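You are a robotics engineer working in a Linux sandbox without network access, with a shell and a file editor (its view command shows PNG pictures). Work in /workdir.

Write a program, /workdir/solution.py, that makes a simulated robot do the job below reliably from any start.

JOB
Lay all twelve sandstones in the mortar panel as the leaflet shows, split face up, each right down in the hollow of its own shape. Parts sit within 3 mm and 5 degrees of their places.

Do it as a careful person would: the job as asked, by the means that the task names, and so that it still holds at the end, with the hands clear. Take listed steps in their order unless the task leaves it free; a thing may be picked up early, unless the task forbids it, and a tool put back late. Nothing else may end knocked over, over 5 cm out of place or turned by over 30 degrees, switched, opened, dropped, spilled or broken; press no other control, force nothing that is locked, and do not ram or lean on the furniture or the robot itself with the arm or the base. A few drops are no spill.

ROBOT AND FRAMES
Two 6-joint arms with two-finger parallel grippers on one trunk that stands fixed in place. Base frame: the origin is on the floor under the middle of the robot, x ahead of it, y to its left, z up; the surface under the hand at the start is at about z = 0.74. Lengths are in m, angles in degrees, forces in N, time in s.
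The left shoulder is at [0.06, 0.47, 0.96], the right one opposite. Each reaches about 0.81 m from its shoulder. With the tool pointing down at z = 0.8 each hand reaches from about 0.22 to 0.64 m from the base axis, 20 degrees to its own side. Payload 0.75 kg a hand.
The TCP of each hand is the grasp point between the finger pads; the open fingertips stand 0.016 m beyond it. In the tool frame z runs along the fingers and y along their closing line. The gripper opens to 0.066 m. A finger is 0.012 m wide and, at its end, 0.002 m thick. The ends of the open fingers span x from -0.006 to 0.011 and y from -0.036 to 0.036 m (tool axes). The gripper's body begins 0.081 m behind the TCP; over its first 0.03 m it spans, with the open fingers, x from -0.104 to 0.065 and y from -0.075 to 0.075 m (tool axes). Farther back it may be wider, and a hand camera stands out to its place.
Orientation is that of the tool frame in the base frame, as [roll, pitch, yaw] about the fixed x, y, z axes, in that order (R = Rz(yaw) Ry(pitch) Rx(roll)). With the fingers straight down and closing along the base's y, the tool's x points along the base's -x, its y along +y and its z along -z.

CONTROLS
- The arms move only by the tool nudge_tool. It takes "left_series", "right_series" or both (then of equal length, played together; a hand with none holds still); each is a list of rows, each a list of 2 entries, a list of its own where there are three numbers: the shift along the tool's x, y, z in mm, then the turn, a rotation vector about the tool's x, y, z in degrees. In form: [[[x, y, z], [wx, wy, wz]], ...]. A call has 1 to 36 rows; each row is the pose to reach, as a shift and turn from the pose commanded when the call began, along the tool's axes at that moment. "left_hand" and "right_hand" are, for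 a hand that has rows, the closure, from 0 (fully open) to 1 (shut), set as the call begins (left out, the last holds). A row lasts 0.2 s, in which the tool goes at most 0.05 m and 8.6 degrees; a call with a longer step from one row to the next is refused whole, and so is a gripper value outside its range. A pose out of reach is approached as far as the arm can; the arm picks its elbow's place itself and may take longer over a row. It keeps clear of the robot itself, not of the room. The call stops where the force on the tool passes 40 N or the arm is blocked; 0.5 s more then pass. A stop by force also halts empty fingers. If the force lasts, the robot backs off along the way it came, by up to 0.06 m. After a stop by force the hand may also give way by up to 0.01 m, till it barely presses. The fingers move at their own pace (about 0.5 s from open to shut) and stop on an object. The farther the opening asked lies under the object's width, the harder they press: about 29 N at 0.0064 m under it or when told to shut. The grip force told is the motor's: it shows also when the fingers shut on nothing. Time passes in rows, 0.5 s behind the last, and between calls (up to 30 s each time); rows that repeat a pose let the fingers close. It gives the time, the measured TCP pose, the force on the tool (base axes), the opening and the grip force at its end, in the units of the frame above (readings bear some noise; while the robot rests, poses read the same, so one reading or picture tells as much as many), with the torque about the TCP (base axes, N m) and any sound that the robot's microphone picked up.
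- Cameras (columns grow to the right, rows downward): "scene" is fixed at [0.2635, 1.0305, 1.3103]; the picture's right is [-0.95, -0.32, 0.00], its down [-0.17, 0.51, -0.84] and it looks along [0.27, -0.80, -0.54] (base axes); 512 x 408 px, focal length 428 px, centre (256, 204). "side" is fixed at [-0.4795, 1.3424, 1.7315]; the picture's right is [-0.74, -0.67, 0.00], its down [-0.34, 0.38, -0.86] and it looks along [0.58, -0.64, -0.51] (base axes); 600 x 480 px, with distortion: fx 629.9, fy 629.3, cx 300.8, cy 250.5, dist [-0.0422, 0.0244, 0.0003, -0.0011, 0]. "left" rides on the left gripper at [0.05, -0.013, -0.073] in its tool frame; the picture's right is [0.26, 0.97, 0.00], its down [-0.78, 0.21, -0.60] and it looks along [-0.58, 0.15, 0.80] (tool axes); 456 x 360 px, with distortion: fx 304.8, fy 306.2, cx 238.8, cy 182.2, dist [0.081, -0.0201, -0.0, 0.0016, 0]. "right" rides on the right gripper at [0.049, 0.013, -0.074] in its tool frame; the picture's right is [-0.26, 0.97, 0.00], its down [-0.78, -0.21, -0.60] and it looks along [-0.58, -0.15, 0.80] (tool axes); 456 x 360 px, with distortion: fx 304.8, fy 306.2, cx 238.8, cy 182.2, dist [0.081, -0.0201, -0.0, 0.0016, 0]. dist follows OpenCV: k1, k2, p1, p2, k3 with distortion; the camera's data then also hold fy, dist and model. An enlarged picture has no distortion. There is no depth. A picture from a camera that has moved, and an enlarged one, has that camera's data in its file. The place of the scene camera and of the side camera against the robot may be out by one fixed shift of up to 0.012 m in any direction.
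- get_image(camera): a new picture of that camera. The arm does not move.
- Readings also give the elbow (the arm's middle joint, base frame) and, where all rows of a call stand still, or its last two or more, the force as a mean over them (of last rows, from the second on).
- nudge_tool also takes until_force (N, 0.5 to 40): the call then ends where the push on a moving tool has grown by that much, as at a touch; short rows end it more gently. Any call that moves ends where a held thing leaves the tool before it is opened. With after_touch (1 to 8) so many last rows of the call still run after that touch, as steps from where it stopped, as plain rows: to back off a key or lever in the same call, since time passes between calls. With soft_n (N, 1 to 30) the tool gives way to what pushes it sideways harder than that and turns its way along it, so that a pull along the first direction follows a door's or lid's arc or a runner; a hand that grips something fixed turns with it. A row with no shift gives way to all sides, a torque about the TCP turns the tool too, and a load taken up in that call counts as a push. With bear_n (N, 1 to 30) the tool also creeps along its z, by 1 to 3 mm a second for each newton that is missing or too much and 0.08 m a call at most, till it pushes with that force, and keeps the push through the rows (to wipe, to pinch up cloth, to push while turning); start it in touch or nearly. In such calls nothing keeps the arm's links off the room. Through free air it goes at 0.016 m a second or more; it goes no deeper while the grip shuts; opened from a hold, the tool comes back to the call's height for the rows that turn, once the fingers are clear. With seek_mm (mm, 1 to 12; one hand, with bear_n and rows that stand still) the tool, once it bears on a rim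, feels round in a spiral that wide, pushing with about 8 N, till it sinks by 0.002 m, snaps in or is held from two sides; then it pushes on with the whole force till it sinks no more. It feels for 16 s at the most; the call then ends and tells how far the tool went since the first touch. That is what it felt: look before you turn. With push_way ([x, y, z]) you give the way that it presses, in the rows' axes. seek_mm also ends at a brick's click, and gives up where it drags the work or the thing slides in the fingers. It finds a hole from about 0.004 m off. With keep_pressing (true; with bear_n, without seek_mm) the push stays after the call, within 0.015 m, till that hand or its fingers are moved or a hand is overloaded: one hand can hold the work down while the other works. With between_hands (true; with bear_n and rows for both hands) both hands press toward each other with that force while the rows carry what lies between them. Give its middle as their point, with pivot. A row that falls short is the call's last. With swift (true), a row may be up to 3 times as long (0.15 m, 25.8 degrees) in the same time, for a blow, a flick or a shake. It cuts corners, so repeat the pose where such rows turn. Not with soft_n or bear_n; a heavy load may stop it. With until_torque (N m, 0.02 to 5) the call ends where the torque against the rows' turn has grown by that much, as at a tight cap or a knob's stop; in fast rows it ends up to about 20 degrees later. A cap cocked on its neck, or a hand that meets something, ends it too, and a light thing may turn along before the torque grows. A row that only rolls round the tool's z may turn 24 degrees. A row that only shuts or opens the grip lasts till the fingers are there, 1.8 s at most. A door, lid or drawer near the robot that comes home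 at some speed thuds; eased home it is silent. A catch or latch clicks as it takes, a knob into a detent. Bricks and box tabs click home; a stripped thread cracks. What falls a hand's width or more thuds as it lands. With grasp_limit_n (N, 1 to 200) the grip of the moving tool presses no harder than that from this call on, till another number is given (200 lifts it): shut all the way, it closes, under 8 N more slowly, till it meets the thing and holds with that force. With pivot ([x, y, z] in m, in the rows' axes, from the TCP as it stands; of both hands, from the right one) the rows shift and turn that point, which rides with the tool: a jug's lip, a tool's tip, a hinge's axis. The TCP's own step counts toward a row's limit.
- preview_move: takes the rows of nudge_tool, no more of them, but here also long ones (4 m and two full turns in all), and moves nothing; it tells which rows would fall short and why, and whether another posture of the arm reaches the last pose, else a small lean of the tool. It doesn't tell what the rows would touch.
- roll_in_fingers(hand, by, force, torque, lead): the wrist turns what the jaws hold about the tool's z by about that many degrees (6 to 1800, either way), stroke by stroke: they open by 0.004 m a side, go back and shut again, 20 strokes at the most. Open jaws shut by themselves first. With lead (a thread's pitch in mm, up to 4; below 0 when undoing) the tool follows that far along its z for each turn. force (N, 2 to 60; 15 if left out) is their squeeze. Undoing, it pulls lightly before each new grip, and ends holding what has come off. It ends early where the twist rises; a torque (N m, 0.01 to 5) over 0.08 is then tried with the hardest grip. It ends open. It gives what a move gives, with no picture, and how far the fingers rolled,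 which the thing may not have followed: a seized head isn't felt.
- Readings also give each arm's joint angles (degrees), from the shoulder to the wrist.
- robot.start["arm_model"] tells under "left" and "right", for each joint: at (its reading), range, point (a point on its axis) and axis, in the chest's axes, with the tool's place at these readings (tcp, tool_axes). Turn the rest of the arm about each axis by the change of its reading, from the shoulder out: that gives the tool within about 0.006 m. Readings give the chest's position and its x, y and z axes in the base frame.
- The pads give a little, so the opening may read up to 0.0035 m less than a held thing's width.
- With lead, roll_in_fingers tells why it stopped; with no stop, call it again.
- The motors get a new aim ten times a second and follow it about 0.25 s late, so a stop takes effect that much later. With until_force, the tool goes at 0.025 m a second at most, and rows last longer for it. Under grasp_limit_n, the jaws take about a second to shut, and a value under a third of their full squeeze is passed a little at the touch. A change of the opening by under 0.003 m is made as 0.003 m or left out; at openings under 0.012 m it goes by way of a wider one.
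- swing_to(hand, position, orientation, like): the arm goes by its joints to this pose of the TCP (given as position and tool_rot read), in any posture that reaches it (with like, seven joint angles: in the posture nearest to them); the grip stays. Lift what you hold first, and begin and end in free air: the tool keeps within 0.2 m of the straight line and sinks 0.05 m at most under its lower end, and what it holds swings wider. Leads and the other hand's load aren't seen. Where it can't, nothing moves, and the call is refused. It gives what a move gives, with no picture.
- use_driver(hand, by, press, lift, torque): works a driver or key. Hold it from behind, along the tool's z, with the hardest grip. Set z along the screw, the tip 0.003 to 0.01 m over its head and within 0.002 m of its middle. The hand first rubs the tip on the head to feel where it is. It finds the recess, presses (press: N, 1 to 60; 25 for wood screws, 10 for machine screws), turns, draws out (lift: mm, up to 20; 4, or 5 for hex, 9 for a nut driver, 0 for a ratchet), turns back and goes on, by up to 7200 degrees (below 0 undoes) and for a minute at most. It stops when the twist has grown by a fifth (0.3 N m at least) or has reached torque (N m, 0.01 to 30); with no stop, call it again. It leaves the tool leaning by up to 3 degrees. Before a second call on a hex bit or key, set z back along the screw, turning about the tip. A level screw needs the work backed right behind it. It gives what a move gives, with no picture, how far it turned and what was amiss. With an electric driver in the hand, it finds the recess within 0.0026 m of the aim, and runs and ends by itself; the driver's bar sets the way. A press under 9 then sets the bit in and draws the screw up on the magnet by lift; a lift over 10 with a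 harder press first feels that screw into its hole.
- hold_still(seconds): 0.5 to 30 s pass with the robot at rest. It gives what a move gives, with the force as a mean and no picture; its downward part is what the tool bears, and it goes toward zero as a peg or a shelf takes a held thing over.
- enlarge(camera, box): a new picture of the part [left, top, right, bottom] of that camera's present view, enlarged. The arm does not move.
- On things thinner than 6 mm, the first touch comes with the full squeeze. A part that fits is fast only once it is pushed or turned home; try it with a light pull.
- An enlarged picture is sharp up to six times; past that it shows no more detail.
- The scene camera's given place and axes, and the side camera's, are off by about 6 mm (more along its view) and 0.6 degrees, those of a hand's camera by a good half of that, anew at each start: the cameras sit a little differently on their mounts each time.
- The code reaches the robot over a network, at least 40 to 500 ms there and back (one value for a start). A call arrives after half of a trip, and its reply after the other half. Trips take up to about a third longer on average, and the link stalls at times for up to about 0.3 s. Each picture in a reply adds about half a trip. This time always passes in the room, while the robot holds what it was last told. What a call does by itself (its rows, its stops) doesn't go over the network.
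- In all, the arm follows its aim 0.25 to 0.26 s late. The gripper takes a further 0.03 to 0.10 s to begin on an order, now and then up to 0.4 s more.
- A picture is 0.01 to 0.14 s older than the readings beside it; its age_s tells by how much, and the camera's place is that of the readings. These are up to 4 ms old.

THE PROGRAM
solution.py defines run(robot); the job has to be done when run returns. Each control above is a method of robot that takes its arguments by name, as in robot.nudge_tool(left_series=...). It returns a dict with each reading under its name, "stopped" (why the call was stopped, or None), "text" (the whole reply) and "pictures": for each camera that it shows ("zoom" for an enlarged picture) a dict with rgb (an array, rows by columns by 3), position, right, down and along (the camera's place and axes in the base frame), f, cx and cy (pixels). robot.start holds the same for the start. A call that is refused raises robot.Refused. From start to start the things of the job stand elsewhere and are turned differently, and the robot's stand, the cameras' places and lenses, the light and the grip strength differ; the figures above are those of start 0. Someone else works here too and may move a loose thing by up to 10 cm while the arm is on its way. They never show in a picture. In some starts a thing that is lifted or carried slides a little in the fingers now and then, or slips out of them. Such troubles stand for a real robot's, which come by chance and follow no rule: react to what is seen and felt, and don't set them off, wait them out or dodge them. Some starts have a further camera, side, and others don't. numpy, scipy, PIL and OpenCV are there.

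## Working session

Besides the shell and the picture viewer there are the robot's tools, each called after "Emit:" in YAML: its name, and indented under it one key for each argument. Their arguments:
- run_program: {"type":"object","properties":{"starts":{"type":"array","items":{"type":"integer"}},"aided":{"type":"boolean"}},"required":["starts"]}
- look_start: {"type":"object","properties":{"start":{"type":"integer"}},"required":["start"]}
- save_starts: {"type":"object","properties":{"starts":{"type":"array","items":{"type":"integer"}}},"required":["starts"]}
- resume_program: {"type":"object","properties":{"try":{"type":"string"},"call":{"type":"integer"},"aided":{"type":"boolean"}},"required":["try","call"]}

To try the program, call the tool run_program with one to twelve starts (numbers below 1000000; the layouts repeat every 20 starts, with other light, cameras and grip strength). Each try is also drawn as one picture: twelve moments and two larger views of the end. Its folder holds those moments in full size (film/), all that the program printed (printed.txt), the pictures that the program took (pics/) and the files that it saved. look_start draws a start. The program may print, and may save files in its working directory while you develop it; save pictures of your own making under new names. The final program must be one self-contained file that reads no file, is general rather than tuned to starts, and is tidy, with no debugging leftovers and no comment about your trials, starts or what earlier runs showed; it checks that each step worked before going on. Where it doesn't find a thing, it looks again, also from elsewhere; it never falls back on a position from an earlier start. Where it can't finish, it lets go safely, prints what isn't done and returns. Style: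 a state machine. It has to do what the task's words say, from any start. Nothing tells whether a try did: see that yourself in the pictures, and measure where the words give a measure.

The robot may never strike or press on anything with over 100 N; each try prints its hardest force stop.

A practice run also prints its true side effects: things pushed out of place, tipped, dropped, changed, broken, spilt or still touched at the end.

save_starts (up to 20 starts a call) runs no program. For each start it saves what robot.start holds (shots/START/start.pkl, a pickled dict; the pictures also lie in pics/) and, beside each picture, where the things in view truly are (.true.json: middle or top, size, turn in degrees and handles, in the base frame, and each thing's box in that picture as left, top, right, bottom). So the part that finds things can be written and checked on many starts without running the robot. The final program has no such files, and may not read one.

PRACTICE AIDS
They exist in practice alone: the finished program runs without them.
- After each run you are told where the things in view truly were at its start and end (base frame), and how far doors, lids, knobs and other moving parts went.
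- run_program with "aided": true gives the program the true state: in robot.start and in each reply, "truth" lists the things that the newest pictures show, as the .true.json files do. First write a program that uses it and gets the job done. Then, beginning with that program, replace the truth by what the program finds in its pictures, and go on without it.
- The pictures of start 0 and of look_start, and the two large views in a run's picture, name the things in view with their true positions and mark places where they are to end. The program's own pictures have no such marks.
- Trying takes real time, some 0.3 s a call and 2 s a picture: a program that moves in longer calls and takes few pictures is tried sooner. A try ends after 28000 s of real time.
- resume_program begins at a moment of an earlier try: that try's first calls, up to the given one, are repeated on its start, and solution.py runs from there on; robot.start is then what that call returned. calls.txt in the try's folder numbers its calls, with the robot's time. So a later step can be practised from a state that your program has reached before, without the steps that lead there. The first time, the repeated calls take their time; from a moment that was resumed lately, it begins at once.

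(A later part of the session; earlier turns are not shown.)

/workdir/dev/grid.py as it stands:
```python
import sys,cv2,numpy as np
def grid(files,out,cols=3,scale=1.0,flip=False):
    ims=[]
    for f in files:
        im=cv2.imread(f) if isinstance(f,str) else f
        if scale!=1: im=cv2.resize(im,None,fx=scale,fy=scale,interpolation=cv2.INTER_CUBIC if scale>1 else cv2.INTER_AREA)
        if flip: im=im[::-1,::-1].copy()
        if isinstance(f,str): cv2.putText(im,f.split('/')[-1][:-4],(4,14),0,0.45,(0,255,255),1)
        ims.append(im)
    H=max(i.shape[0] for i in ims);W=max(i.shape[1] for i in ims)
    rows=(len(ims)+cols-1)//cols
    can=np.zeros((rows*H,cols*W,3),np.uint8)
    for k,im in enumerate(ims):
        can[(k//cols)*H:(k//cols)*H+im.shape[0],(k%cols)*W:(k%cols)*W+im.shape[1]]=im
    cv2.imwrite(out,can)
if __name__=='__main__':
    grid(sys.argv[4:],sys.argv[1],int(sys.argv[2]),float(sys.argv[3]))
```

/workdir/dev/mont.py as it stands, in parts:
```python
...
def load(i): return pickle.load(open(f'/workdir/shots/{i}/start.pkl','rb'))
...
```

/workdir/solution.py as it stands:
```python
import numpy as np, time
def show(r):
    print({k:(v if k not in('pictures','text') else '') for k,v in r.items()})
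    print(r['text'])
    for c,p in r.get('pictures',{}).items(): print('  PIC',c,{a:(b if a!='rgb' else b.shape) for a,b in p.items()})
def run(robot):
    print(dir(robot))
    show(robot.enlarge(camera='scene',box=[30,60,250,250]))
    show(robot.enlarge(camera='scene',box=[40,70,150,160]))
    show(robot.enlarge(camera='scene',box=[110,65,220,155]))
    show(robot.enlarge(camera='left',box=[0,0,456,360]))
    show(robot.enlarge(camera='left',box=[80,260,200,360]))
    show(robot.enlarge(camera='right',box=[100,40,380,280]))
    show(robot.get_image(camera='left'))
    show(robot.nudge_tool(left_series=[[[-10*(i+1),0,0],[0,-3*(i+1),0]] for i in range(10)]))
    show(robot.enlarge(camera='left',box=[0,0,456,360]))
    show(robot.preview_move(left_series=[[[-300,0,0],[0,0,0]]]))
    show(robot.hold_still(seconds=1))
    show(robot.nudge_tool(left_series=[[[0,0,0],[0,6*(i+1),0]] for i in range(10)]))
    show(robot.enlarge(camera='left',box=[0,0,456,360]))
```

View /workdir/view/a.png

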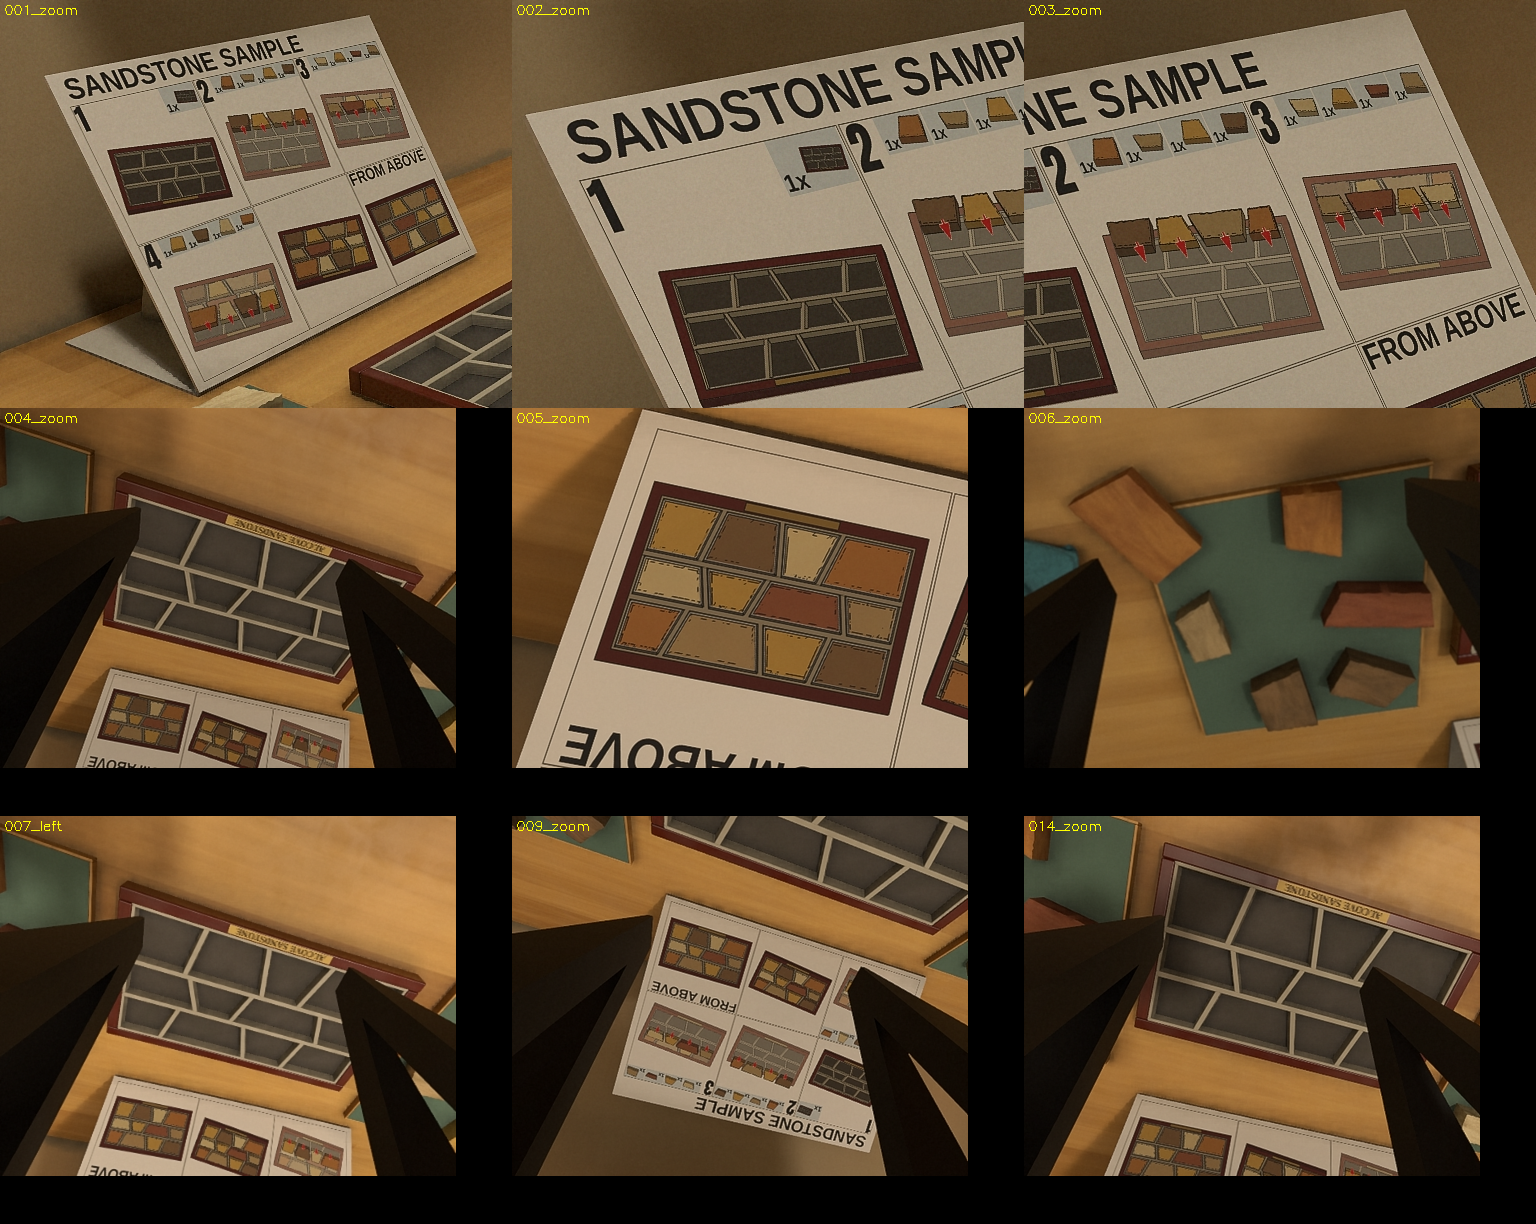

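```bash
cd /workdir; cat > dev/kin.py <<'E'
import numpy as np
from scipy.spatial.transform import Rotation as Rot
def pose(R=np.eye(3),p=(0,0,0)):
    T=np.eye(4);T[:3,:3]=R;T[:3,3]=p;return T
def rot(axis,deg):
    return Rot.from_rotvec(np.radians(deg)*np.asarray(axis,float)).as_matrix()
X,Y,Z=np.eye(3)
def read_pose(r,side):
    return pose(Rot.from_euler('xyz',r[side+'_tool_rot'],degrees=True).as_matrix(),r[side+'_position'])
def fk(side,q):
    """q: 6 joints (deg) as read"""
    s=1 if side=='left' else -1
    R=rot(Z,-s*q[0]);p=np.array([0.06,0.47*s,0.96])
    R=R@rot(Y,q[1]);p=p+R@[0.06,0,0.3]
    R=R@rot(Y,q[2]-90);p=p+R@[0.3,0,0]
    R=R@rot(X,-s*q[3])@rot(Y,q[4])@rot(X,-s*q[5]);p=p+R@[0.2,0,0]
    return pose(R@np.array([[0,0,1],[0,1,0],[-1,0,0]]),p)
def ik(side,T):
    s=1 if side=='left' else -1
    w=T[:3,3]-0.2*T[:3,2]-[0.06,0.47*s,0.96]
    az=np.degrees(np.arctan2(w[1],w[0]));r=np.hypot(w[0],w[1]);d=np.linalg.norm(w)
    L1=np.hypot(.06,.3);L2=.3;off=np.degrees(np.arctan2(.06,.3))
    if d>=L1+L2: return None
    a=np.degrees(np.arccos((L1*L1+d*d-L2*L2)/(2*L1*d)))
    b=np.degrees(np.arccos((L1*L1+L2*L2-d*d)/(2*L1*L2)))
    q2=np.degrees(np.arctan2(r,w[2]))-a-off
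    q3=180-b+off
    M=(rot(Z,az)@rot(Y,q2+q3-90)).T@T[:3,:3]@np.array([[0,0,1],[0,1,0],[-1,0,0]]).T
    e=Rot.from_matrix(M).as_euler('XYX',degrees=True)
    return np.array([-s*az,q2,q3,-s*e[0],e[1],-s*e[2]])
def down(p,yaw=0,pitch=0):
    """tool down; yaw 0 = camera looks along base +x; pitch>0 = fingers point the way the camera looks"""
    return pose(rot(Z,yaw)@rot(Y,-pitch)@np.diag([-1.,1,-1]),p)
if __name__=='__main__':
    import pickle
    for i in range(4):
        r=pickle.load(open(f'/workdir/shots/{i}/start.pkl','rb'))
        for side in('left','right'):
            q=np.delete(r['arm_model'][side]['at'],2);T=read_pose(r,side)
            D=np.linalg.inv(T)@fk(side,q)
            print(side,(D[:3,3]*1000).round(1),Rot.from_matrix(D[:3,:3]).as_rotvec(degrees=True).round(2),q,ik(side,T).round(1))
    T=pose(Rot.from_euler('xyz',[179.3,29.5,179.4],degrees=True).as_matrix(),[0.4308,0.1232,1.008]);print(ik('left',T),[51.9, 17.3,81.7, -25.7, 64.6, 59.2])
E
python3 dev/kin.py
```

```text
left [-0.1 -0.3  0.4] [0.01 0.03 0.08] [5.137e+01 1.402e+01 7.909e+01 3.000e-02 8.818e+01 5.118e+01] [51.4 13.9 79.1 -0.  88.2 51.3]
right [-0.2  0.2  0.4] [ 0.02  0.04 -0.02] [ 5.123e+01  1.308e+01  8.503e+01 -1.000e-02  8.307e+01  5.091e+01] [51.2 13.  85.1 -0.  83.1 50.9]
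left [-0.2 -0.4  0.4] [-0.04  0.05  0.04] [ 5.080e+01  1.090e+01  7.890e+01 -2.000e-02  9.140e+01  5.055e+01] [50.8 10.8 79.  -0.  91.4 50.6]
right [-0.1 -0.4  0.3] [ 0.04  0.06 -0.03] [-4.653e+01  1.920e+00  8.672e+01  3.000e-02  9.321e+01 -4.635e+01] [-46.5   1.8  86.8   0.1  93.3 -46.3]
left [-0.4 -0.2  0.3] [0.01 0.01 0.06] [5.193e+01 1.706e+01 7.774e+01 2.000e-02 8.648e+01 5.176e+01] [52.  17.  77.8  0.  86.5 51.8]
right [-0.2  0.3  0.4] [-0.04  0.07 -0.03] [49.91  5.29 83.63  0.18 92.22 49.88] [49.9  5.2 83.7  0.1 92.3 49.9]
left [-0.2 -0.4  0.3] [0.01 0.01 0.07] [60.33 15.34 71.11  0.13 94.76 60.16] [60.3 15.3 71.2  0.1 94.8 60.2]
right [-0.1  0.3  0.4] [-0.01  0.05 -0.05] [4.214e+01 1.404e+01 8.517e+01 5.000e-02 8.202e+01 4.188e+01] [42.1 14.  85.2  0.  82.  41.9]
[ 51.97452703  17.13761281  81.86458849 -25.7596865   64.5118272
  59.39571468] [51.9, 17.3, 81.7, -25.7, 64.6, 59.2]
```

```bash
cd /workdir; cat > dev/logrob.py <<'E'
import pickle,time,sys
import numpy as np
class Logged:
    """Development wrapper: keeps every call and its reply."""
    def __init__(s,robot):
        s.__dict__.update(r=robot,start=robot.start,Refused=robot.Refused,f=open('log.pkl','wb'),n=0,tag='')
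        pickle.dump(('start',{},robot.start,'',0),s.f)
    def __getattr__(s,name):
        fn=getattr(s.r,name)
        def call(**k):
            t=time.time();r=fn(**k);s.n+=1
            pickle.dump((name,k,r,s.tag,time.time()-t),s.f);s.f.flush()
            return r
        return call
def load(path):
    out=[]
    with open(path+'/log.pkl','rb') as f:
        while True:
            try: out.append(pickle.load(f))
            except (EOFError,pickle.UnpicklingError): return out
E
cat > dev/probe_lib.py <<'E'
class Arm:
    def __init__(s,rb,side):
        s.rb=rb;s.side=side;s.r=rb.start;s.cmd=down(rb.start[side+'_position'])
    @property
    def T(s): return read_pose(s.r,s.side)
    def go(s,T,step=0.03,turn=7,hold=1,hand=None,**k):
        D=np.linalg.inv(s.cmd)@T;rv=Rot.from_matrix(D[:3,:3]).as_rotvec(degrees=True)
        n=int(max(1,np.ceil(np.linalg.norm(D[:3,3])/step),np.ceil(np.linalg.norm(rv)/turn)))
        rows=[[(D[:3,3]*1000*(i+1)/n).tolist(),(rv*(i+1)/n).tolist()] for i in range(n)]
        rows+=[rows[-1]]*hold
        if hand is not None: k[s.side+'_hand']=hand
        s.r=s.rb.nudge_tool(**{s.side+'_series':rows},**k);s.cmd=T.copy()
        return s.r
    def swing(s,T):
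        s.r=s.rb.swing_to(hand=s.side,position=T[:3,3].tolist(),orientation=Rot.from_matrix(T[:3,:3]).as_euler('xyz',degrees=True).tolist());s.cmd=T.copy()
        return s.r
    def rep(s,tag=''):
        T=s.T;e=(T[:3,3]-s.cmd[:3,3])*1000;w=Rot.from_matrix(T[:3,:3]@s.cmd[:3,:3].T).as_rotvec(degrees=True)
        q=np.delete(s.r[s.side+'_joint angles'],2);qc=ik(s.side,s.cmd)
        print(tag,'t',s.r['t'],'cmd',s.cmd[:3,3].round(4),'e',e.round(1),w.round(1),'dq',None if qc is None else (ik(s.side,T)-qc).round(2) if ik(s.side,T) is not None else None,'F',s.r[s.side+'_contact_force'],'op',s.r[s.side+'_opening'],s.r['stopped'],[ (k,v) for k,v in s.r.items() if 'reach' in k or 'sound' in k or 'hear' in k])
np.set_printoptions(suppress=True,linewidth=200)
E
cat > dev/mk.sh <<'E'
#!/bin/bash
cd /workdir; (sed '/^if __name__/,$d' dev/kin.py; cat dev/logrob.py dev/probe_lib.py $1) > solution.py
E
chmod +x dev/mk.sh
cat > dev/p2.py <<'E'
def run(robot):
    import os
    print(os.getcwd(),os.path.exists('/workdir/dev/kin.py'),os.cpu_count())
    t0=time.time()
    rb=Logged(robot);L=Arm(rb,'left');R=Arm(rb,'right')
    L.rep('start')
    def pic(z=False):
        rb.enlarge(camera='left',box=[0,0,456,360])
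        if z:
            for b in ([110,0,262,120],[220,0,372,120],[140,90,292,210],[220,90,372,210],[140,200,292,320]): rb.enlarge(camera='left',box=b)
    for p,yaw,pit in [((.40,.18,.98),0,0),((.45,.18,.95),0,-15),((.48,.25,.92),0,-25),((.48,.14,.92),0,-20),((.48,.30,.95),-90,0),((.47,.25,.90),-90,-10),((.47,.12,.95),90,-10),((.42,.2,.86),0,0),((.45,.1,.86),-60,20),((.52,.3,.88),-140,0)]:
        L.go(down(p,yaw,pit));L.rep('view');pic(pit in(-25,-20,-10))
    P=np.array([.45,.2,.83])
    L.swing(down(P));L.rep('swing')
    for ax in range(3):
        for d in [1,1,1,1,1,1,1,1,-1,-1,-1,-1,-1,-1,-1,-1]:
            P[ax]+=d*.001;L.go(down(P));L.rep(f'step{ax} {d}')
    for a in [1,2,3,4,3,2,1,0]:
        L.go(down(P,a));L.rep('yaw')
    print('real',time.time()-t0)
E
dev/mk.sh dev/p2.py
```

```text
(no output)
```

Emit:
run_program:
  starts: [2]

```text
start 2: the program ran to its end; ended at 85 s after 97 calls; force stops 0; side effects: none; picture: runs/003_start2/film.png
truly, at the start (base frame, m): mortar panel middle [0.5, 0.18, 0.753], turned -90.0 degrees; orange sandstone middle [0.392, -0.276, 0.764], turned -149.0 degrees; cream sandstone middle [0.519, 0.637, 0.764], turned 167.0 degrees; brown sandstone middle [0.616, -0.181, 0.765], turned 9.0 degrees; yellow sandstone middle [0.623, 0.597, 0.764], turned -95.0 degrees; beige sandstone middle [0.506, -0.247, 0.764], turned -171.0 degrees; red sandstone middle [0.511, -0.075, 0.765], turned -101.0 degrees; yellow sandstone middle [0.34, 0.572, 0.752], turned 137.0 degrees; cream sandstone middle [0.624, 0.472, 0.764], turned 85.0 degrees; brown sandstone middle [0.605, -0.086, 0.765], turned 60.0 degrees; yellow sandstone middle [0.355, 0.476, 0.758], turned 23.0 degrees; beige sandstone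 middle [0.532, 0.472, 0.764], turned 92.0 degrees; orange sandstone middle [0.417, -0.132, 0.765], turned 177.0 degrees; second stone board middle [0.53, -0.155, 0.746], turned -90.0 degrees; teal t-shirt middle [0.445, -0.448, 0.762], its own corners (two of the hem, then the upper outer ends) [[0.469, -0.498, 0.743], [0.439, -0.444, 0.742], [0.507, -0.415, 0.741], [0.33, -0.492, 0.741]], the middle of its top edge [0.41, -0.402, 0.742], 22% lying open
truly, at the end (base frame, m): mortar panel middle [0.5, 0.18, 0.753], turned -90.0 degrees; orange sandstone middle [0.392, -0.276, 0.764], turned -149.0 degrees; cream sandstone middle [0.519, 0.637, 0.764], turned 167.0 degrees; brown sandstone middle [0.616, -0.181, 0.765], turned 9.0 degrees; yellow sandstone middle [0.623, 0.597, 0.764], turned -95.0 degrees; beige sandstone middle [0.506, -0.247, 0.764], turned -171.0 degrees; red sandstone middle [0.511, -0.075, 0.765], turned -101.0 degrees; yellow sandstone middle [0.34, 0.572, 0.752], turned 137.0 degrees; cream sandstone middle [0.624, 0.472, 0.764], turned 85.0 degrees; brown sandstone middle [0.605, -0.086, 0.765], turned 60.0 degrees; yellow sandstone middle [0.355, 0.476, 0.758], turned 23.0 degrees; beige sandstone middle [0.532, 0.472, 0.764], turned 92.0 degrees; orange sandstone middle [0.417, -0.132, 0.765], turned 177.0 degrees; sandstone leaflet middle [0.804, 0.229, 0.873], turned -89.0 degrees; first stone board middle [0.532, 0.534, 0.746], turned -90.0 degrees; second stone board middle [0.53, -0.155, 0.746], turned -90.0 degrees
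3 2.  0.1] dq [-0.24  1.66  1.06  0.07 -0.34 -0.2 ] F [1.9, -1.2, -2.0] op 0.0661 None []
step2 -1 t 70.2 cmd [0.45  0.2   0.837] e [ -6.5   6.3 -17.1] [1.3 2.  0.1] dq [-0.21  1.57  0.95  0.07 -0.13 -0.17] F [0.8, 0.4, -1.3] op 0.0661 None []
step2 -1 t 71.2 cmd [0.45  0.2   0.836] e [ -5.7   5.6 -15.9] [1.2 1.8 0.1] dq [-0.18  1.5   0.8   0.04 -0.14 -0.12] F [0.7, 0.1, -1.8] op 0.0661 None []
step2 -1 t 72.1 cmd [0.45  0.2   0.835] e [ -5.2   5.2 -14.8] [1.1 1.6 0.1] dq [-0.16  1.37  0.79  0.   -0.22 -0.08] F [2.3, -0.2, -1.9] op 0.0661 None []
step2 -1 t 73.1 cmd [0.45  0.2   0.834] e [ -5.    5.1 -13.7] [1.1 1.6 0.1] dq [-0.17  1.3   0.67  0.   -0.03 -0.08] F [0.1, -0.5, -1.0] op 0.0661 None []
step2 -1 t 74.0 cmd [0.45  0.2   0.833] e [ -4.5   4.7 -12.6] [0.9 1.4 0.1] dq [-0.18  1.14  0.72  0.06 -0.2  -0.13] F [-0.4, -0.5, -0.4] op 0.0661 None []
step2 -1 t 75.0 cmd [0.45  0.2   0.832] e [ -4.5   4.7 -11.5] [0.9 1.4 0.1] dq [-0.18  1.04  0.67  0.06 -0.04 -0.13] F [-0.1, 0.3, 0.2] op 0.0661 None []
step2 -1 t 75.9 cmd [0.45  0.2   0.831] e [ -4.2   4.4 -10.4] [0.9 1.3 0.1] dq [-0.15  0.95  0.58 -0.    0.05 -0.06] F [-0.2, 0.2, 1.2] op 0.0661 None []
step2 -1 t 76.9 cmd [0.45 0.2  0.83] e [-3.6  3.9 -9.3] [0.7 1.1 0.1] dq [-0.16  0.81  0.59  0.06 -0.09 -0.1 ] F [-1.1, 1.4, 0.4] op 0.0661 None []
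yaw t 77.9 cmd [0.45 0.2  0.83] e [-3.2  3.5 -9.4] [ 0.7  1.  -0.1] dq [-0.13  0.86  0.51  0.01 -0.15 -0.25] F [1.2, -2.0, -0.4] op 0.0661 None []
yaw t 78.8 cmd [0.45 0.2  0.83] e [-4.1  4.2 -9.3] [ 0.9  1.2 -0.2] dq [-0.13  0.83  0.55 -0.02  0.12 -0.33] F [-0.7, 1.3, 0.5] op 0.0661 None []
yaw t 79.8 cmd [0.45 0.2  0.83] e [-3.9  4.1 -9.3] [ 0.8  1.2 -0.4] dq [-0.14  0.87  0.49  0.01  0.15 -0.56] F [-0.1, -0.6, 0.1] op 0.0661 None []
yaw t 80.7 cmd [0.45 0.2  0.83] e [-3.6  3.9 -9.3] [ 0.7  1.2 -0.2] dq [-0.16  0.84  0.53  0.06 -0.01 -0.4 ] F [0.5, -0.1, 1.1] op 0.0661 None []
yaw t 81.7 cmd [0.45 0.2  0.83] e [-3.5  3.7 -9.3] [0.7 1.  0.7] dq [-0.12  0.83  0.55 -0.01 -0.1   0.57] F [0.8, 0.5, 0.0] op 0.0661 None []
yaw t 82.6 cmd [0.45 0.2  0.83] e [-3.7  3.9 -9.3] [0.9 1.1 0.4] dq [-0.11  0.87  0.49 -0.07  0.07  0.31] F [-2.2, 1.4, 0.9] op 0.0661 None []
yaw t 83.6 cmd [0.45 0.2  0.83] e [-3.6  3.8 -9.3] [0.8 1.1 0.3] dq [-0.13  0.85  0.51 -0.   -0.    0.16] F [-0.2, 0.4, 0.9] op 0.0661 None []
yaw t 84.6 cmd [0.45 0.2  0.83] e [-3.5  3.7 -9.3] [0.8 1.1 0.6] dq [-0.12  0.88  0.47 -0.02  0.02  0.48] F [0.4, -0.3, 0.0] op 0.0661 None []
real 76.17586708068848
```

```bash
cd /workdir; ls runs; cat runs/003*/printed.txt; ls runs/003*
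```

```text
002_start2
003_start2
/workdir/runs/003_start2 True 2
start t 0.0 cmd [0.3308 0.1239 1.0045] e [0. 0. 0.] [ 1.   0.8 -0.1] dq [-0.01  0.91 -1.33  0.01  1.7  -0.11] F [-0.2, -0.1, -0.7] op 0.0661 None []
view t 1.6 cmd [0.4  0.18 0.98] e [ 0.  -1.1  4.4] [0.4 0.6 0.1] dq [ 0.07  0.51 -1.62  0.09  1.82  0.15] F [-1.6, 1.2, 0.8] op 0.0661 None []
view t 3.0 cmd [0.45 0.18 0.95] e [-2.2 -2.2 -0.1] [1.1 0.7 0. ] dq [ 0.51  0.9  -1.44 -0.33  1.62  0.79] F [-7.2, 5.1, -1.3] op 0.0661 None []
view t 4.5 cmd [0.48 0.25 0.92] e [-1.3  0.1  0.1] [0.8 0.9 0.2] dq [ 0.14  0.7  -1.04 -0.14  1.41  0.68] F [-8.3, 3.0, -0.6] op 0.0661 None []
view t 6.4 cmd [0.48 0.14 0.92] e [ 1.  11.6  2. ] [ 0.5  0.9 -0.3] dq None F [-0.5, 1.4, 1.1] op 0.0661 None [('left hand out of reach, approached as far as the arm can', 'row 4 (row 4: the arm is stretched; short by 0.011 m and 0.0 degrees)')]
view t 10.4 cmd [0.48 0.3  0.95] e [-0.7  8.9 -5.1] [0.9 2.  0.1] dq [-0.97  0.96 -0.47 -0.12  1.7  -0.82] F [6.6, -2.4, -0.6] op 0.0661 None []
view t 11.8 cmd [0.47 0.25 0.9 ] e [-3.  14.4  2.4] [ 0.4  1.9 -0.3] dq [-1.52 -0.88  1.07  0.47  1.32 -2.16] F [-5.7, 3.2, 0.2] op 0.0661 None []
view t 18.3 cmd [0.47 0.12 0.95] e [  0.5  13.2 -10.2] [ 1.4  2.2 -0.1] dq [-1.28  0.57  0.84  0.27  1.34 -1.18] F [5.7, -3.2, -0.5] op 0.0661 None []
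view t 22.1 cmd [0.42 0.2  0.86] e [-4.4 11.3 -4.9] [1.  1.9 0.3] dq [-0.98 -0.01  1.12  0.35  1.02 -0.86] F [4.8, -3.7, -0.9] op 0.0661 None []
view t 24.7 cmd [0.45 0.1  0.86] e [-5.3 16.   0.2] [1.2 1.5 0.5] dq [-1.02 -1.62  2.37  0.09  1.23 -0.44] F [-4.3, 3.8, 0.9] op 0.0661 None []
view t 28.0 cmd [0.52 0.3  0.88] e [-5.4  8.4  0.9] [ 0.3  1.5 -0.1] dq [-0.78 -0.58  0.84  0.17  1.23 -0.95] F [-1.6, 0.8, -0.6] op 0.0661 None []
swing t 30.8 cmd [0.45 0.2  0.83] e [-0.1  3.  -4.1] [ 0.2  0.5 -0.2] dq [-0.34  0.41  0.16  0.13 -0.04 -0.61] F [1.8, -0.2, 1.1] op 0.0661 None []
step0 1 t 31.7 cmd [0.451 0.2   0.83 ] e [-1.5  2.9 -4.8] [ 0.2  0.6 -0.2] dq [-0.26  0.34  0.44  0.2  -0.17 -0.56] F [-1.1, 1.0, 1.5] op 0.0661 None []
step0 1 t 32.7 cmd [0.452 0.2   0.83 ] e [-3.2  3.3 -6.5] [ 0.4  0.9 -0.1] dq [-0.18  0.44  0.63  0.2  -0.1  -0.39] F [-2.8, 2.3, 1.2] op 0.0661 None []
step0 1 t 33.7 cmd [0.453 0.2   0.83 ] e [-4.2  3.3 -6.5] [ 0.4  0.9 -0.1] dq [-0.12  0.31  0.88  0.2  -0.22 -0.32] F [-2.4, 1.3, 1.7] op 0.0661 None []
step0 1 t 34.6 cmd [0.454 0.2   0.83 ] e [-5.5  3.2 -7.5] [ 0.6  1.1 -0.1] dq [ 0.    0.4   0.94  0.14 -0.09 -0.17] F [-4.2, 3.0, 0.7] op 0.0661 None []
step0 1 t 35.6 cmd [0.455 0.2   0.83 ] e [-6.3  3.3 -8.1] [ 0.6  1.2 -0.1] dq [ 0.02  0.38  1.1   0.21 -0.15 -0.18] F [-4.3, 2.5, 1.3] op 0.0661 None []
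step0 1 t 36.5 cmd [0.456 0.2   0.83 ] e [-6.   2.4 -7.9] [ 0.5  1.1 -0.1] dq [ 0.08  0.4   1.01  0.24 -0.22 -0.14] F [-4.5, 1.6, 0.4] op 0.0661 None []
step0 1 t 37.5 cmd [0.457 0.2   0.83 ] e [-6.2  2.3 -7.5] [ 0.5  1.1 -0.1] dq [ 0.11  0.34  1.03  0.23 -0.18 -0.12] F [-5.1, 2.7, 1.3] op 0.0661 None []
step0 1 t 38.4 cmd [0.458 0.2   0.83 ] e [-6.4  2.2 -8. ] [ 0.5  1.1 -0.1] dq [ 0.13  0.37  1.08  0.23 -0.26 -0.09] F [-4.9, 1.9, 1.0] op 0.0661 None []
step0 -1 t 39.4 cmd [0.457 0.2   0.83 ] e [-5.3  2.3 -8. ] [ 0.5  1.1 -0.1] dq [ 0.04  0.52  0.82  0.23 -0.14 -0.18] F [-1.8, 1.6, 0.4] op 0.0661 None []
step0 -1 t 40.4 cmd [0.456 0.2   0.83 ] e [-3.9  2.1 -8. ] [ 0.5  1.  -0.1] dq [-0.01  0.68  0.51  0.17 -0.09 -0.19] F [0.5, -0.6, 1.5] op 0.0661 None []
step0 -1 t 41.4 cmd [0.455 0.2   0.83 ] e [-3.   2.2 -8.5] [ 0.5  1.  -0.1] dq [-0.08  0.85  0.32  0.17 -0.06 -0.27] F [2.4, -1.2, 0.3] op 0.0661 None []
step0 -1 t 42.3 cmd [0.454 0.2   0.83 ] e [-2.8  2.5 -9.3] [ 0.5  1.1 -0.1] dq [-0.14  0.98  0.26  0.23 -0.05 -0.37] F [2.6, -1.7, 0.2] op 0.0661 None []
step0 -1 t 43.3 cmd [0.453 0.2   0.83 ] e [-2.   2.5 -9.4] [ 0.5  1.1 -0.1] dq [-0.2   1.1   0.06  0.23  0.03 -0.42] F [2.1, -1.3, 0.1] op 0.0661 None []
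step0 -1 t 44.2 cmd [0.452 0.2   0.83 ] e [ -2.1   3.6 -10.7] [ 0.7  1.3 -0.1] dq [-0.28  1.28  0.03  0.17  0.16 -0.47] F [3.6, -2.7, 0.5] op 0.0661 None []
step0 -1 t 45.2 cmd [0.451 0.2   0.83 ] e [ -2.2   4.1 -11.6] [ 0.7  1.4 -0.1] dq [-0.35  1.36  0.09  0.24  0.1  -0.58] F [4.2, -3.1, -0.1] op 0.0661 None []
step0 -1 t 46.2 cmd [0.45 0.2  0.83] e [ -3.1   5.  -13.7] [ 0.8  1.6 -0. ] dq [-0.39  1.49  0.32  0.28 -0.04 -0.54] F [4.7, -2.1, -2.4] op 0.0661 None []
step1 1 t 47.1 cmd [0.45  0.201 0.83 ] e [ -3.2   4.  -14. ] [ 0.8  1.5 -0. ] dq [-0.26  1.56  0.27  0.21 -0.13 -0.38] F [4.5, -3.3, -1.5] op 0.0661 None []
step1 1 t 48.1 cmd [0.45  0.202 0.83 ] e [ -3.5   3.1 -14.1] [ 0.8  1.5 -0. ] dq [-0.15  1.61  0.19  0.21 -0.11 -0.27] F [4.9, -3.5, -1.4] op 0.0661 None []
step1 1 t 49.0 cmd [0.45  0.203 0.83 ] e [ -4.6   2.6 -14.7] [ 0.9  1.7 -0. ] dq [-0.04  1.7   0.17  0.25  0.04 -0.18] F [4.4, -3.4, -1.4] op 0.0661 None []
step1 1 t 50.0 cmd [0.45  0.204 0.83 ] e [ -4.7   1.6 -14.6] [ 0.9  1.7 -0. ] dq [ 0.07  1.77  0.02  0.25  0.12 -0.07] F [4.8, -2.7, -1.4] op 0.0661 None []
step1 1 t 51.0 cmd [0.45  0.205 0.83 ] e [ -5.3   1.4 -15.6] [ 1.   1.8 -0. ] dq [0.14 1.89 0.02 0.22 0.13 0.01] F [5.7, -4.7, -2.8] op 0.0661 None []
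step1 1 t 51.9 cmd [0.45  0.206 0.83 ] e [ -5.4   0.5 -15.6] [ 1.   1.8 -0.1] dq [ 0.24  1.96 -0.1   0.21  0.19  0.02] F [4.1, -4.7, -2.3] op 0.0661 None []
step1 1 t 52.9 cmd [0.45  0.207 0.83 ] e [ -5.5   1.6 -16.2] [ 1.   1.8 -0.1] dq [ 0.14  1.91  0.13  0.21  0.01 -0.08] F [5.5, -4.0, -3.1] op 0.0661 None []
step1 1 t 53.8 cmd [0.45  0.208 0.83 ] e [ -5.2   1.8 -15.8] [ 1.   1.8 -0.1] dq [ 0.1   1.9   0.08  0.2   0.08 -0.12] F [4.9, -3.0, -2.5] op 0.0661 None []
step1 -1 t 54.8 cmd [0.45  0.207 0.83 ] e [ -5.2   2.9 -15.6] [ 0.9  1.8 -0.1] dq [-0.05  1.74  0.31  0.3  -0.06 -0.32] F [5.4, -2.9, -2.2] op 0.0661 None []
step1 -1 t 55.8 cmd [0.45  0.206 0.83 ] e [ -5.2   4.  -15.5] [ 0.9  1.8 -0.1] dq [-0.16  1.63  0.5   0.29 -0.13 -0.43] F [1.7, -1.8, -2.1] op 0.0661 None []
step1 -1 t 56.8 cmd [0.45  0.205 0.83 ] e [ -5.4   5.2 -15.4] [ 1.   1.8 -0.1] dq [-0.23  1.51  0.69  0.2  -0.15 -0.45] F [1.6, -1.3, -2.0] op 0.0661 None []
step1 -1 t 57.7 cmd [0.45  0.204 0.83 ] e [ -5.7   5.9 -15.3] [ 1.   1.9 -0.1] dq [-0.3   1.44  0.79  0.26 -0.1  -0.56] F [1.5, -0.3, -1.8] op 0.0661 None []
step1 -1 t 58.7 cmd [0.45  0.203 0.83 ] e [ -5.6   6.8 -15.1] [ 1.   1.8 -0.1] dq [-0.38  1.3   1.    0.2  -0.25 -0.6 ] F [-0.2, 0.9, -2.2] op 0.0661 None []
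step1 -1 t 59.6 cmd [0.45  0.202 0.83 ] e [ -5.6   6.9 -14.6] [1.1 1.7 0.2] dq [-0.33  1.22  1.03  0.06 -0.23 -0.18] F [-1.5, 1.0, -1.0] op 0.0661 None []
step1 -1 t 60.6 cmd [0.45  0.201 0.83 ] e [ -5.9   6.7 -14.3] [1.1 1.7 0.1] dq [-0.29  1.17  1.07  0.06 -0.21 -0.24] F [-2.2, 1.9, -1.4] op 0.0661 None []
step1 -1 t 61.6 cmd [0.45 0.2  0.83] e [ -5.4   7.  -13.5] [1.  1.6 0.1] dq [-0.36  1.04  1.11  0.09 -0.27 -0.33] F [-2.3, 1.4, -0.6] op 0.0661 None []
step2 1 t 62.5 cmd [0.45  0.2   0.831] e [ -5.8   7.1 -14.2] [1.1 1.7 0.1] dq [-0.34  1.12  1.12  0.06 -0.22 -0.28] F [-1.3, 1.2, -1.5] op 0.0661 None []
step2 1 t 63.5 cmd [0.45  0.2   0.832] e [ -5.4   6.4 -14.4] [1.1 1.7 0.1] dq [-0.29  1.26  0.92  0.06 -0.15 -0.24] F [-0.2, 1.1, -1.0] op 0.0661 None []
step2 1 t 64.4 cmd [0.45  0.2   0.833] e [ -5.3   6.3 -15.2] [1.1 1.7 0.1] dq [-0.29  1.35  0.91  0.06 -0.24 -0.24] F [-0.9, 0.6, -1.9] op 0.0661 None []
step2 1 t 65.4 cmd [0.45  0.2   0.834] e [ -5.8   6.5 -16. ] [1.2 1.8 0.1] dq [-0.26  1.42  0.97  0.04 -0.23 -0.2 ] F [-1.2, 1.7, -1.1] op 0.0661 None []
step2 1 t 66.3 cmd [0.45  0.2   0.835] e [ -6.    6.2 -16.1] [1.2 1.9 0.1] dq [-0.25  1.48  0.89  0.1  -0.12 -0.22] F [-1.8, 1.2, -1.7] op 0.0661 None []
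step2 1 t 67.3 cmd [0.45  0.2   0.836] e [ -5.9   6.1 -16.9] [1.2 1.8 0.1] dq [-0.22  1.53  0.98  0.04 -0.34 -0.16] F [0.4, -0.1, -1.6] op 0.0661 None []
step2 1 t 68.3 cmd [0.45  0.2   0.837] e [ -6.4   6.3 -17.7] [1.3 2.  0.1] dq [-0.22  1.64  0.94  0.07 -0.2  -0.18] F [-0.6, 0.7, -2.5] op 0.0661 None []
step2 1 t 69.2 cmd [0.45  0.2   0.838] e [ -6.5   6.6 -18.4] [1.3 2.  0.1] dq [-0.24  1.66  1.06  0.07 -0.34 -0.2 ] F [1.9, -1.2, -2.0] op 0.0661 None []
step2 -1 t 70.2 cmd [0.45  0.2   0.837] e [ -6.5   6.3 -17.1] [1.3 2.  0.1] dq [-0.21  1.57  0.95  0.07 -0.13 -0.17] F [0.8, 0.4, -1.3] op 0.0661 None []
step2 -1 t 71.2 cmd [0.45  0.2   0.836] e [ -5.7   5.6 -15.9] [1.2 1.8 0.1] dq [-0.18  1.5   0.8   0.04 -0.14 -0.12] F [0.7, 0.1, -1.8] op 0.0661 None []
step2 -1 t 72.1 cmd [0.45  0.2   0.835] e [ -5.2   5.2 -14.8] [1.1 1.6 0.1] dq [-0.16  1.37  0.79  0.   -0.22 -0.08] F [2.3, -0.2, -1.9] op 0.0661 None []
step2 -1 t 73.1 cmd [0.45  0.2   0.834] e [ -5.    5.1 -13.7] [1.1 1.6 0.1] dq [-0.17  1.3   0.67  0.   -0.03 -0.08] F [0.1, -0.5, -1.0] op 0.0661 None []
step2 -1 t 74.0 cmd [0.45  0.2   0.833] e [ -4.5   4.7 -12.6] [0.9 1.4 0.1] dq [-0.18  1.14  0.72  0.06 -0.2  -0.13] F [-0.4, -0.5, -0.4] op 0.0661 None []
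step2 -1 t 75.0 cmd [0.45  0.2   0.832] e [ -4.5   4.7 -11.5] [0.9 1.4 0.1] dq [-0.18  1.04  0.67  0.06 -0.04 -0.13] F [-0.1, 0.3, 0.2] op 0.0661 None []
step2 -1 t 75.9 cmd [0.45  0.2   0.831] e [ -4.2   4.4 -10.4] [0.9 1.3 0.1] dq [-0.15  0.95  0.58 -0.    0.05 -0.06] F [-0.2, 0.2, 1.2] op 0.0661 None []
step2 -1 t 76.9 cmd [0.45 0.2  0.83] e [-3.6  3.9 -9.3] [0.7 1.1 0.1] dq [-0.16  0.81  0.59  0.06 -0.09 -0.1 ] F [-1.1, 1.4, 0.4] op 0.0661 None []
yaw t 77.9 cmd [0.45 0.2  0.83] e [-3.2  3.5 -9.4] [ 0.7  1.  -0.1] dq [-0.13  0.86  0.51  0.01 -0.15 -0.25] F [1.2, -2.0, -0.4] op 0.0661 None []
yaw t 78.8 cmd [0.45 0.2  0.83] e [-4.1  4.2 -9.3] [ 0.9  1.2 -0.2] dq [-0.13  0.83  0.55 -0.02  0.12 -0.33] F [-0.7, 1.3, 0.5] op 0.0661 None []
yaw t 79.8 cmd [0.45 0.2  0.83] e [-3.9  4.1 -9.3] [ 0.8  1.2 -0.4] dq [-0.14  0.87  0.49  0.01  0.15 -0.56] F [-0.1, -0.6, 0.1] op 0.0661 None []
yaw t 80.7 cmd [0.45 0.2  0.83] e [-3.6  3.9 -9.3] [ 0.7  1.2 -0.2] dq [-0.16  0.84  0.53  0.06 -0.01 -0.4 ] F [0.5, -0.1, 1.1] op 0.0661 None []
yaw t 81.7 cmd [0.45 0.2  0.83] e [-3.5  3.7 -9.3] [0.7 1.  0.7] dq [-0.12  0.83  0.55 -0.01 -0.1   0.57] F [0.8, 0.5, 0.0] op 0.0661 None []
yaw t 82.6 cmd [0.45 0.2  0.83] e [-3.7  3.9 -9.3] [0.9 1.1 0.4] dq [-0.11  0.87  0.49 -0.07  0.07  0.31] F [-2.2, 1.4, 0.9] op 0.0661 None []
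yaw t 83.6 cmd [0.45 0.2  0.83] e [-3.6  3.8 -9.3] [0.8 1.1 0.3] dq [-0.13  0.85  0.51 -0.   -0.    0.16] F [-0.2, 0.4, 0.9] op 0.0661 None []
yaw t 84.6 cmd [0.45 0.2  0.83] e [-3.5  3.7 -9.3] [0.8 1.1 0.6] dq [-0.12  0.88  0.47 -0.02  0.02  0.48] F [0.4, -0.3, 0.0] op 0.0661 None []
real 76.17586708068848
calls.txt
film
film.png
log.pkl
pics
printed.txt
solution.py
```

```bash
cd /workdir; ls runs/003_start2/pics/*.png | wc -l; python3 dev/grid.py view/a.png 4 0.9 $(ls runs/003_start2/pics/*zoom.png | head -16)
```

```text
34
```

View /workdir/view/a.png

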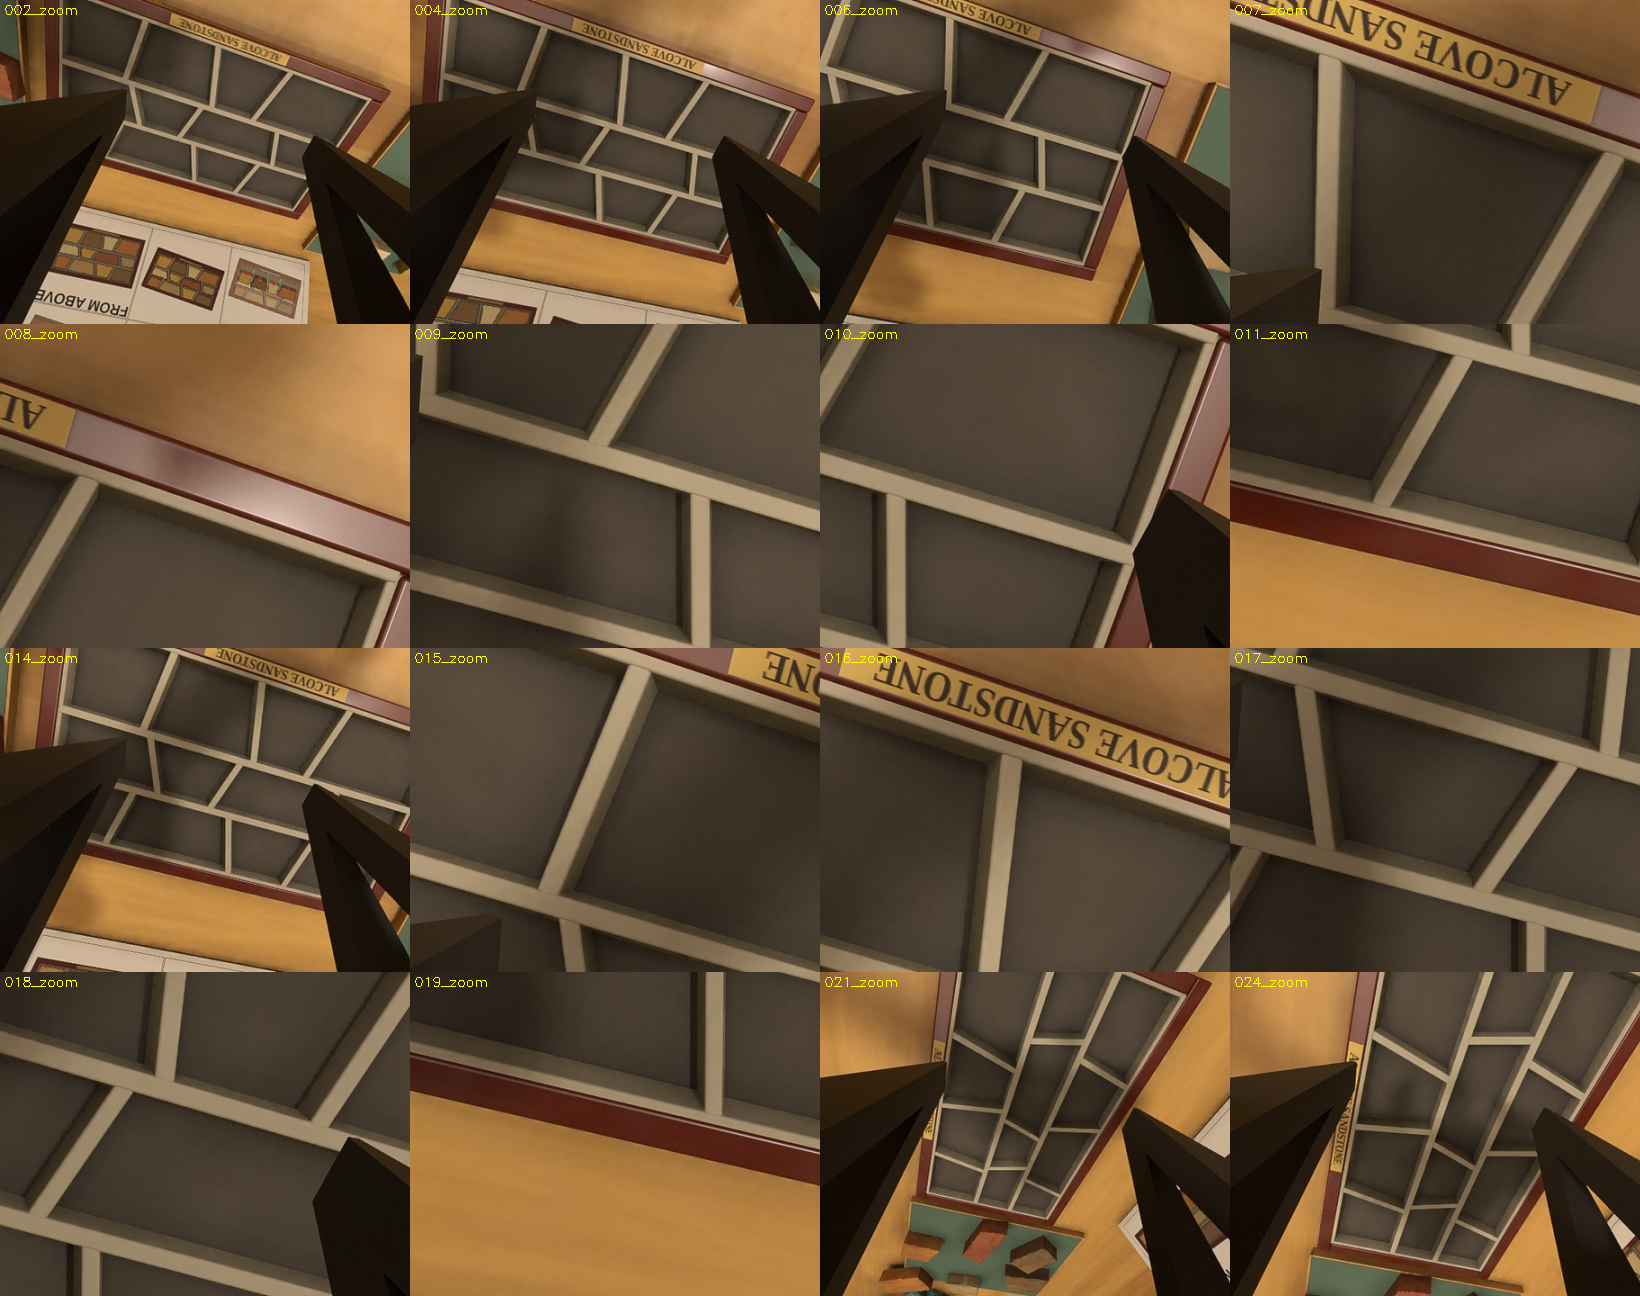

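```bash
cd /workdir; python3 - <<'E'
import cv2,numpy as np
im=cv2.imread('runs/002_start2/pics/005_zoom.png')
cv2.imwrite('view/a.png',cv2.resize(im,None,fx=3,fy=3,interpolation=cv2.INTER_CUBIC))
im=cv2.imread('runs/003_start2/pics/004_zoom.png')
cv2.imwrite('view/b.png',cv2.resize(im,None,fx=3,fy=3,interpolation=cv2.INTER_CUBIC))
E
```

```text
(no output)
```

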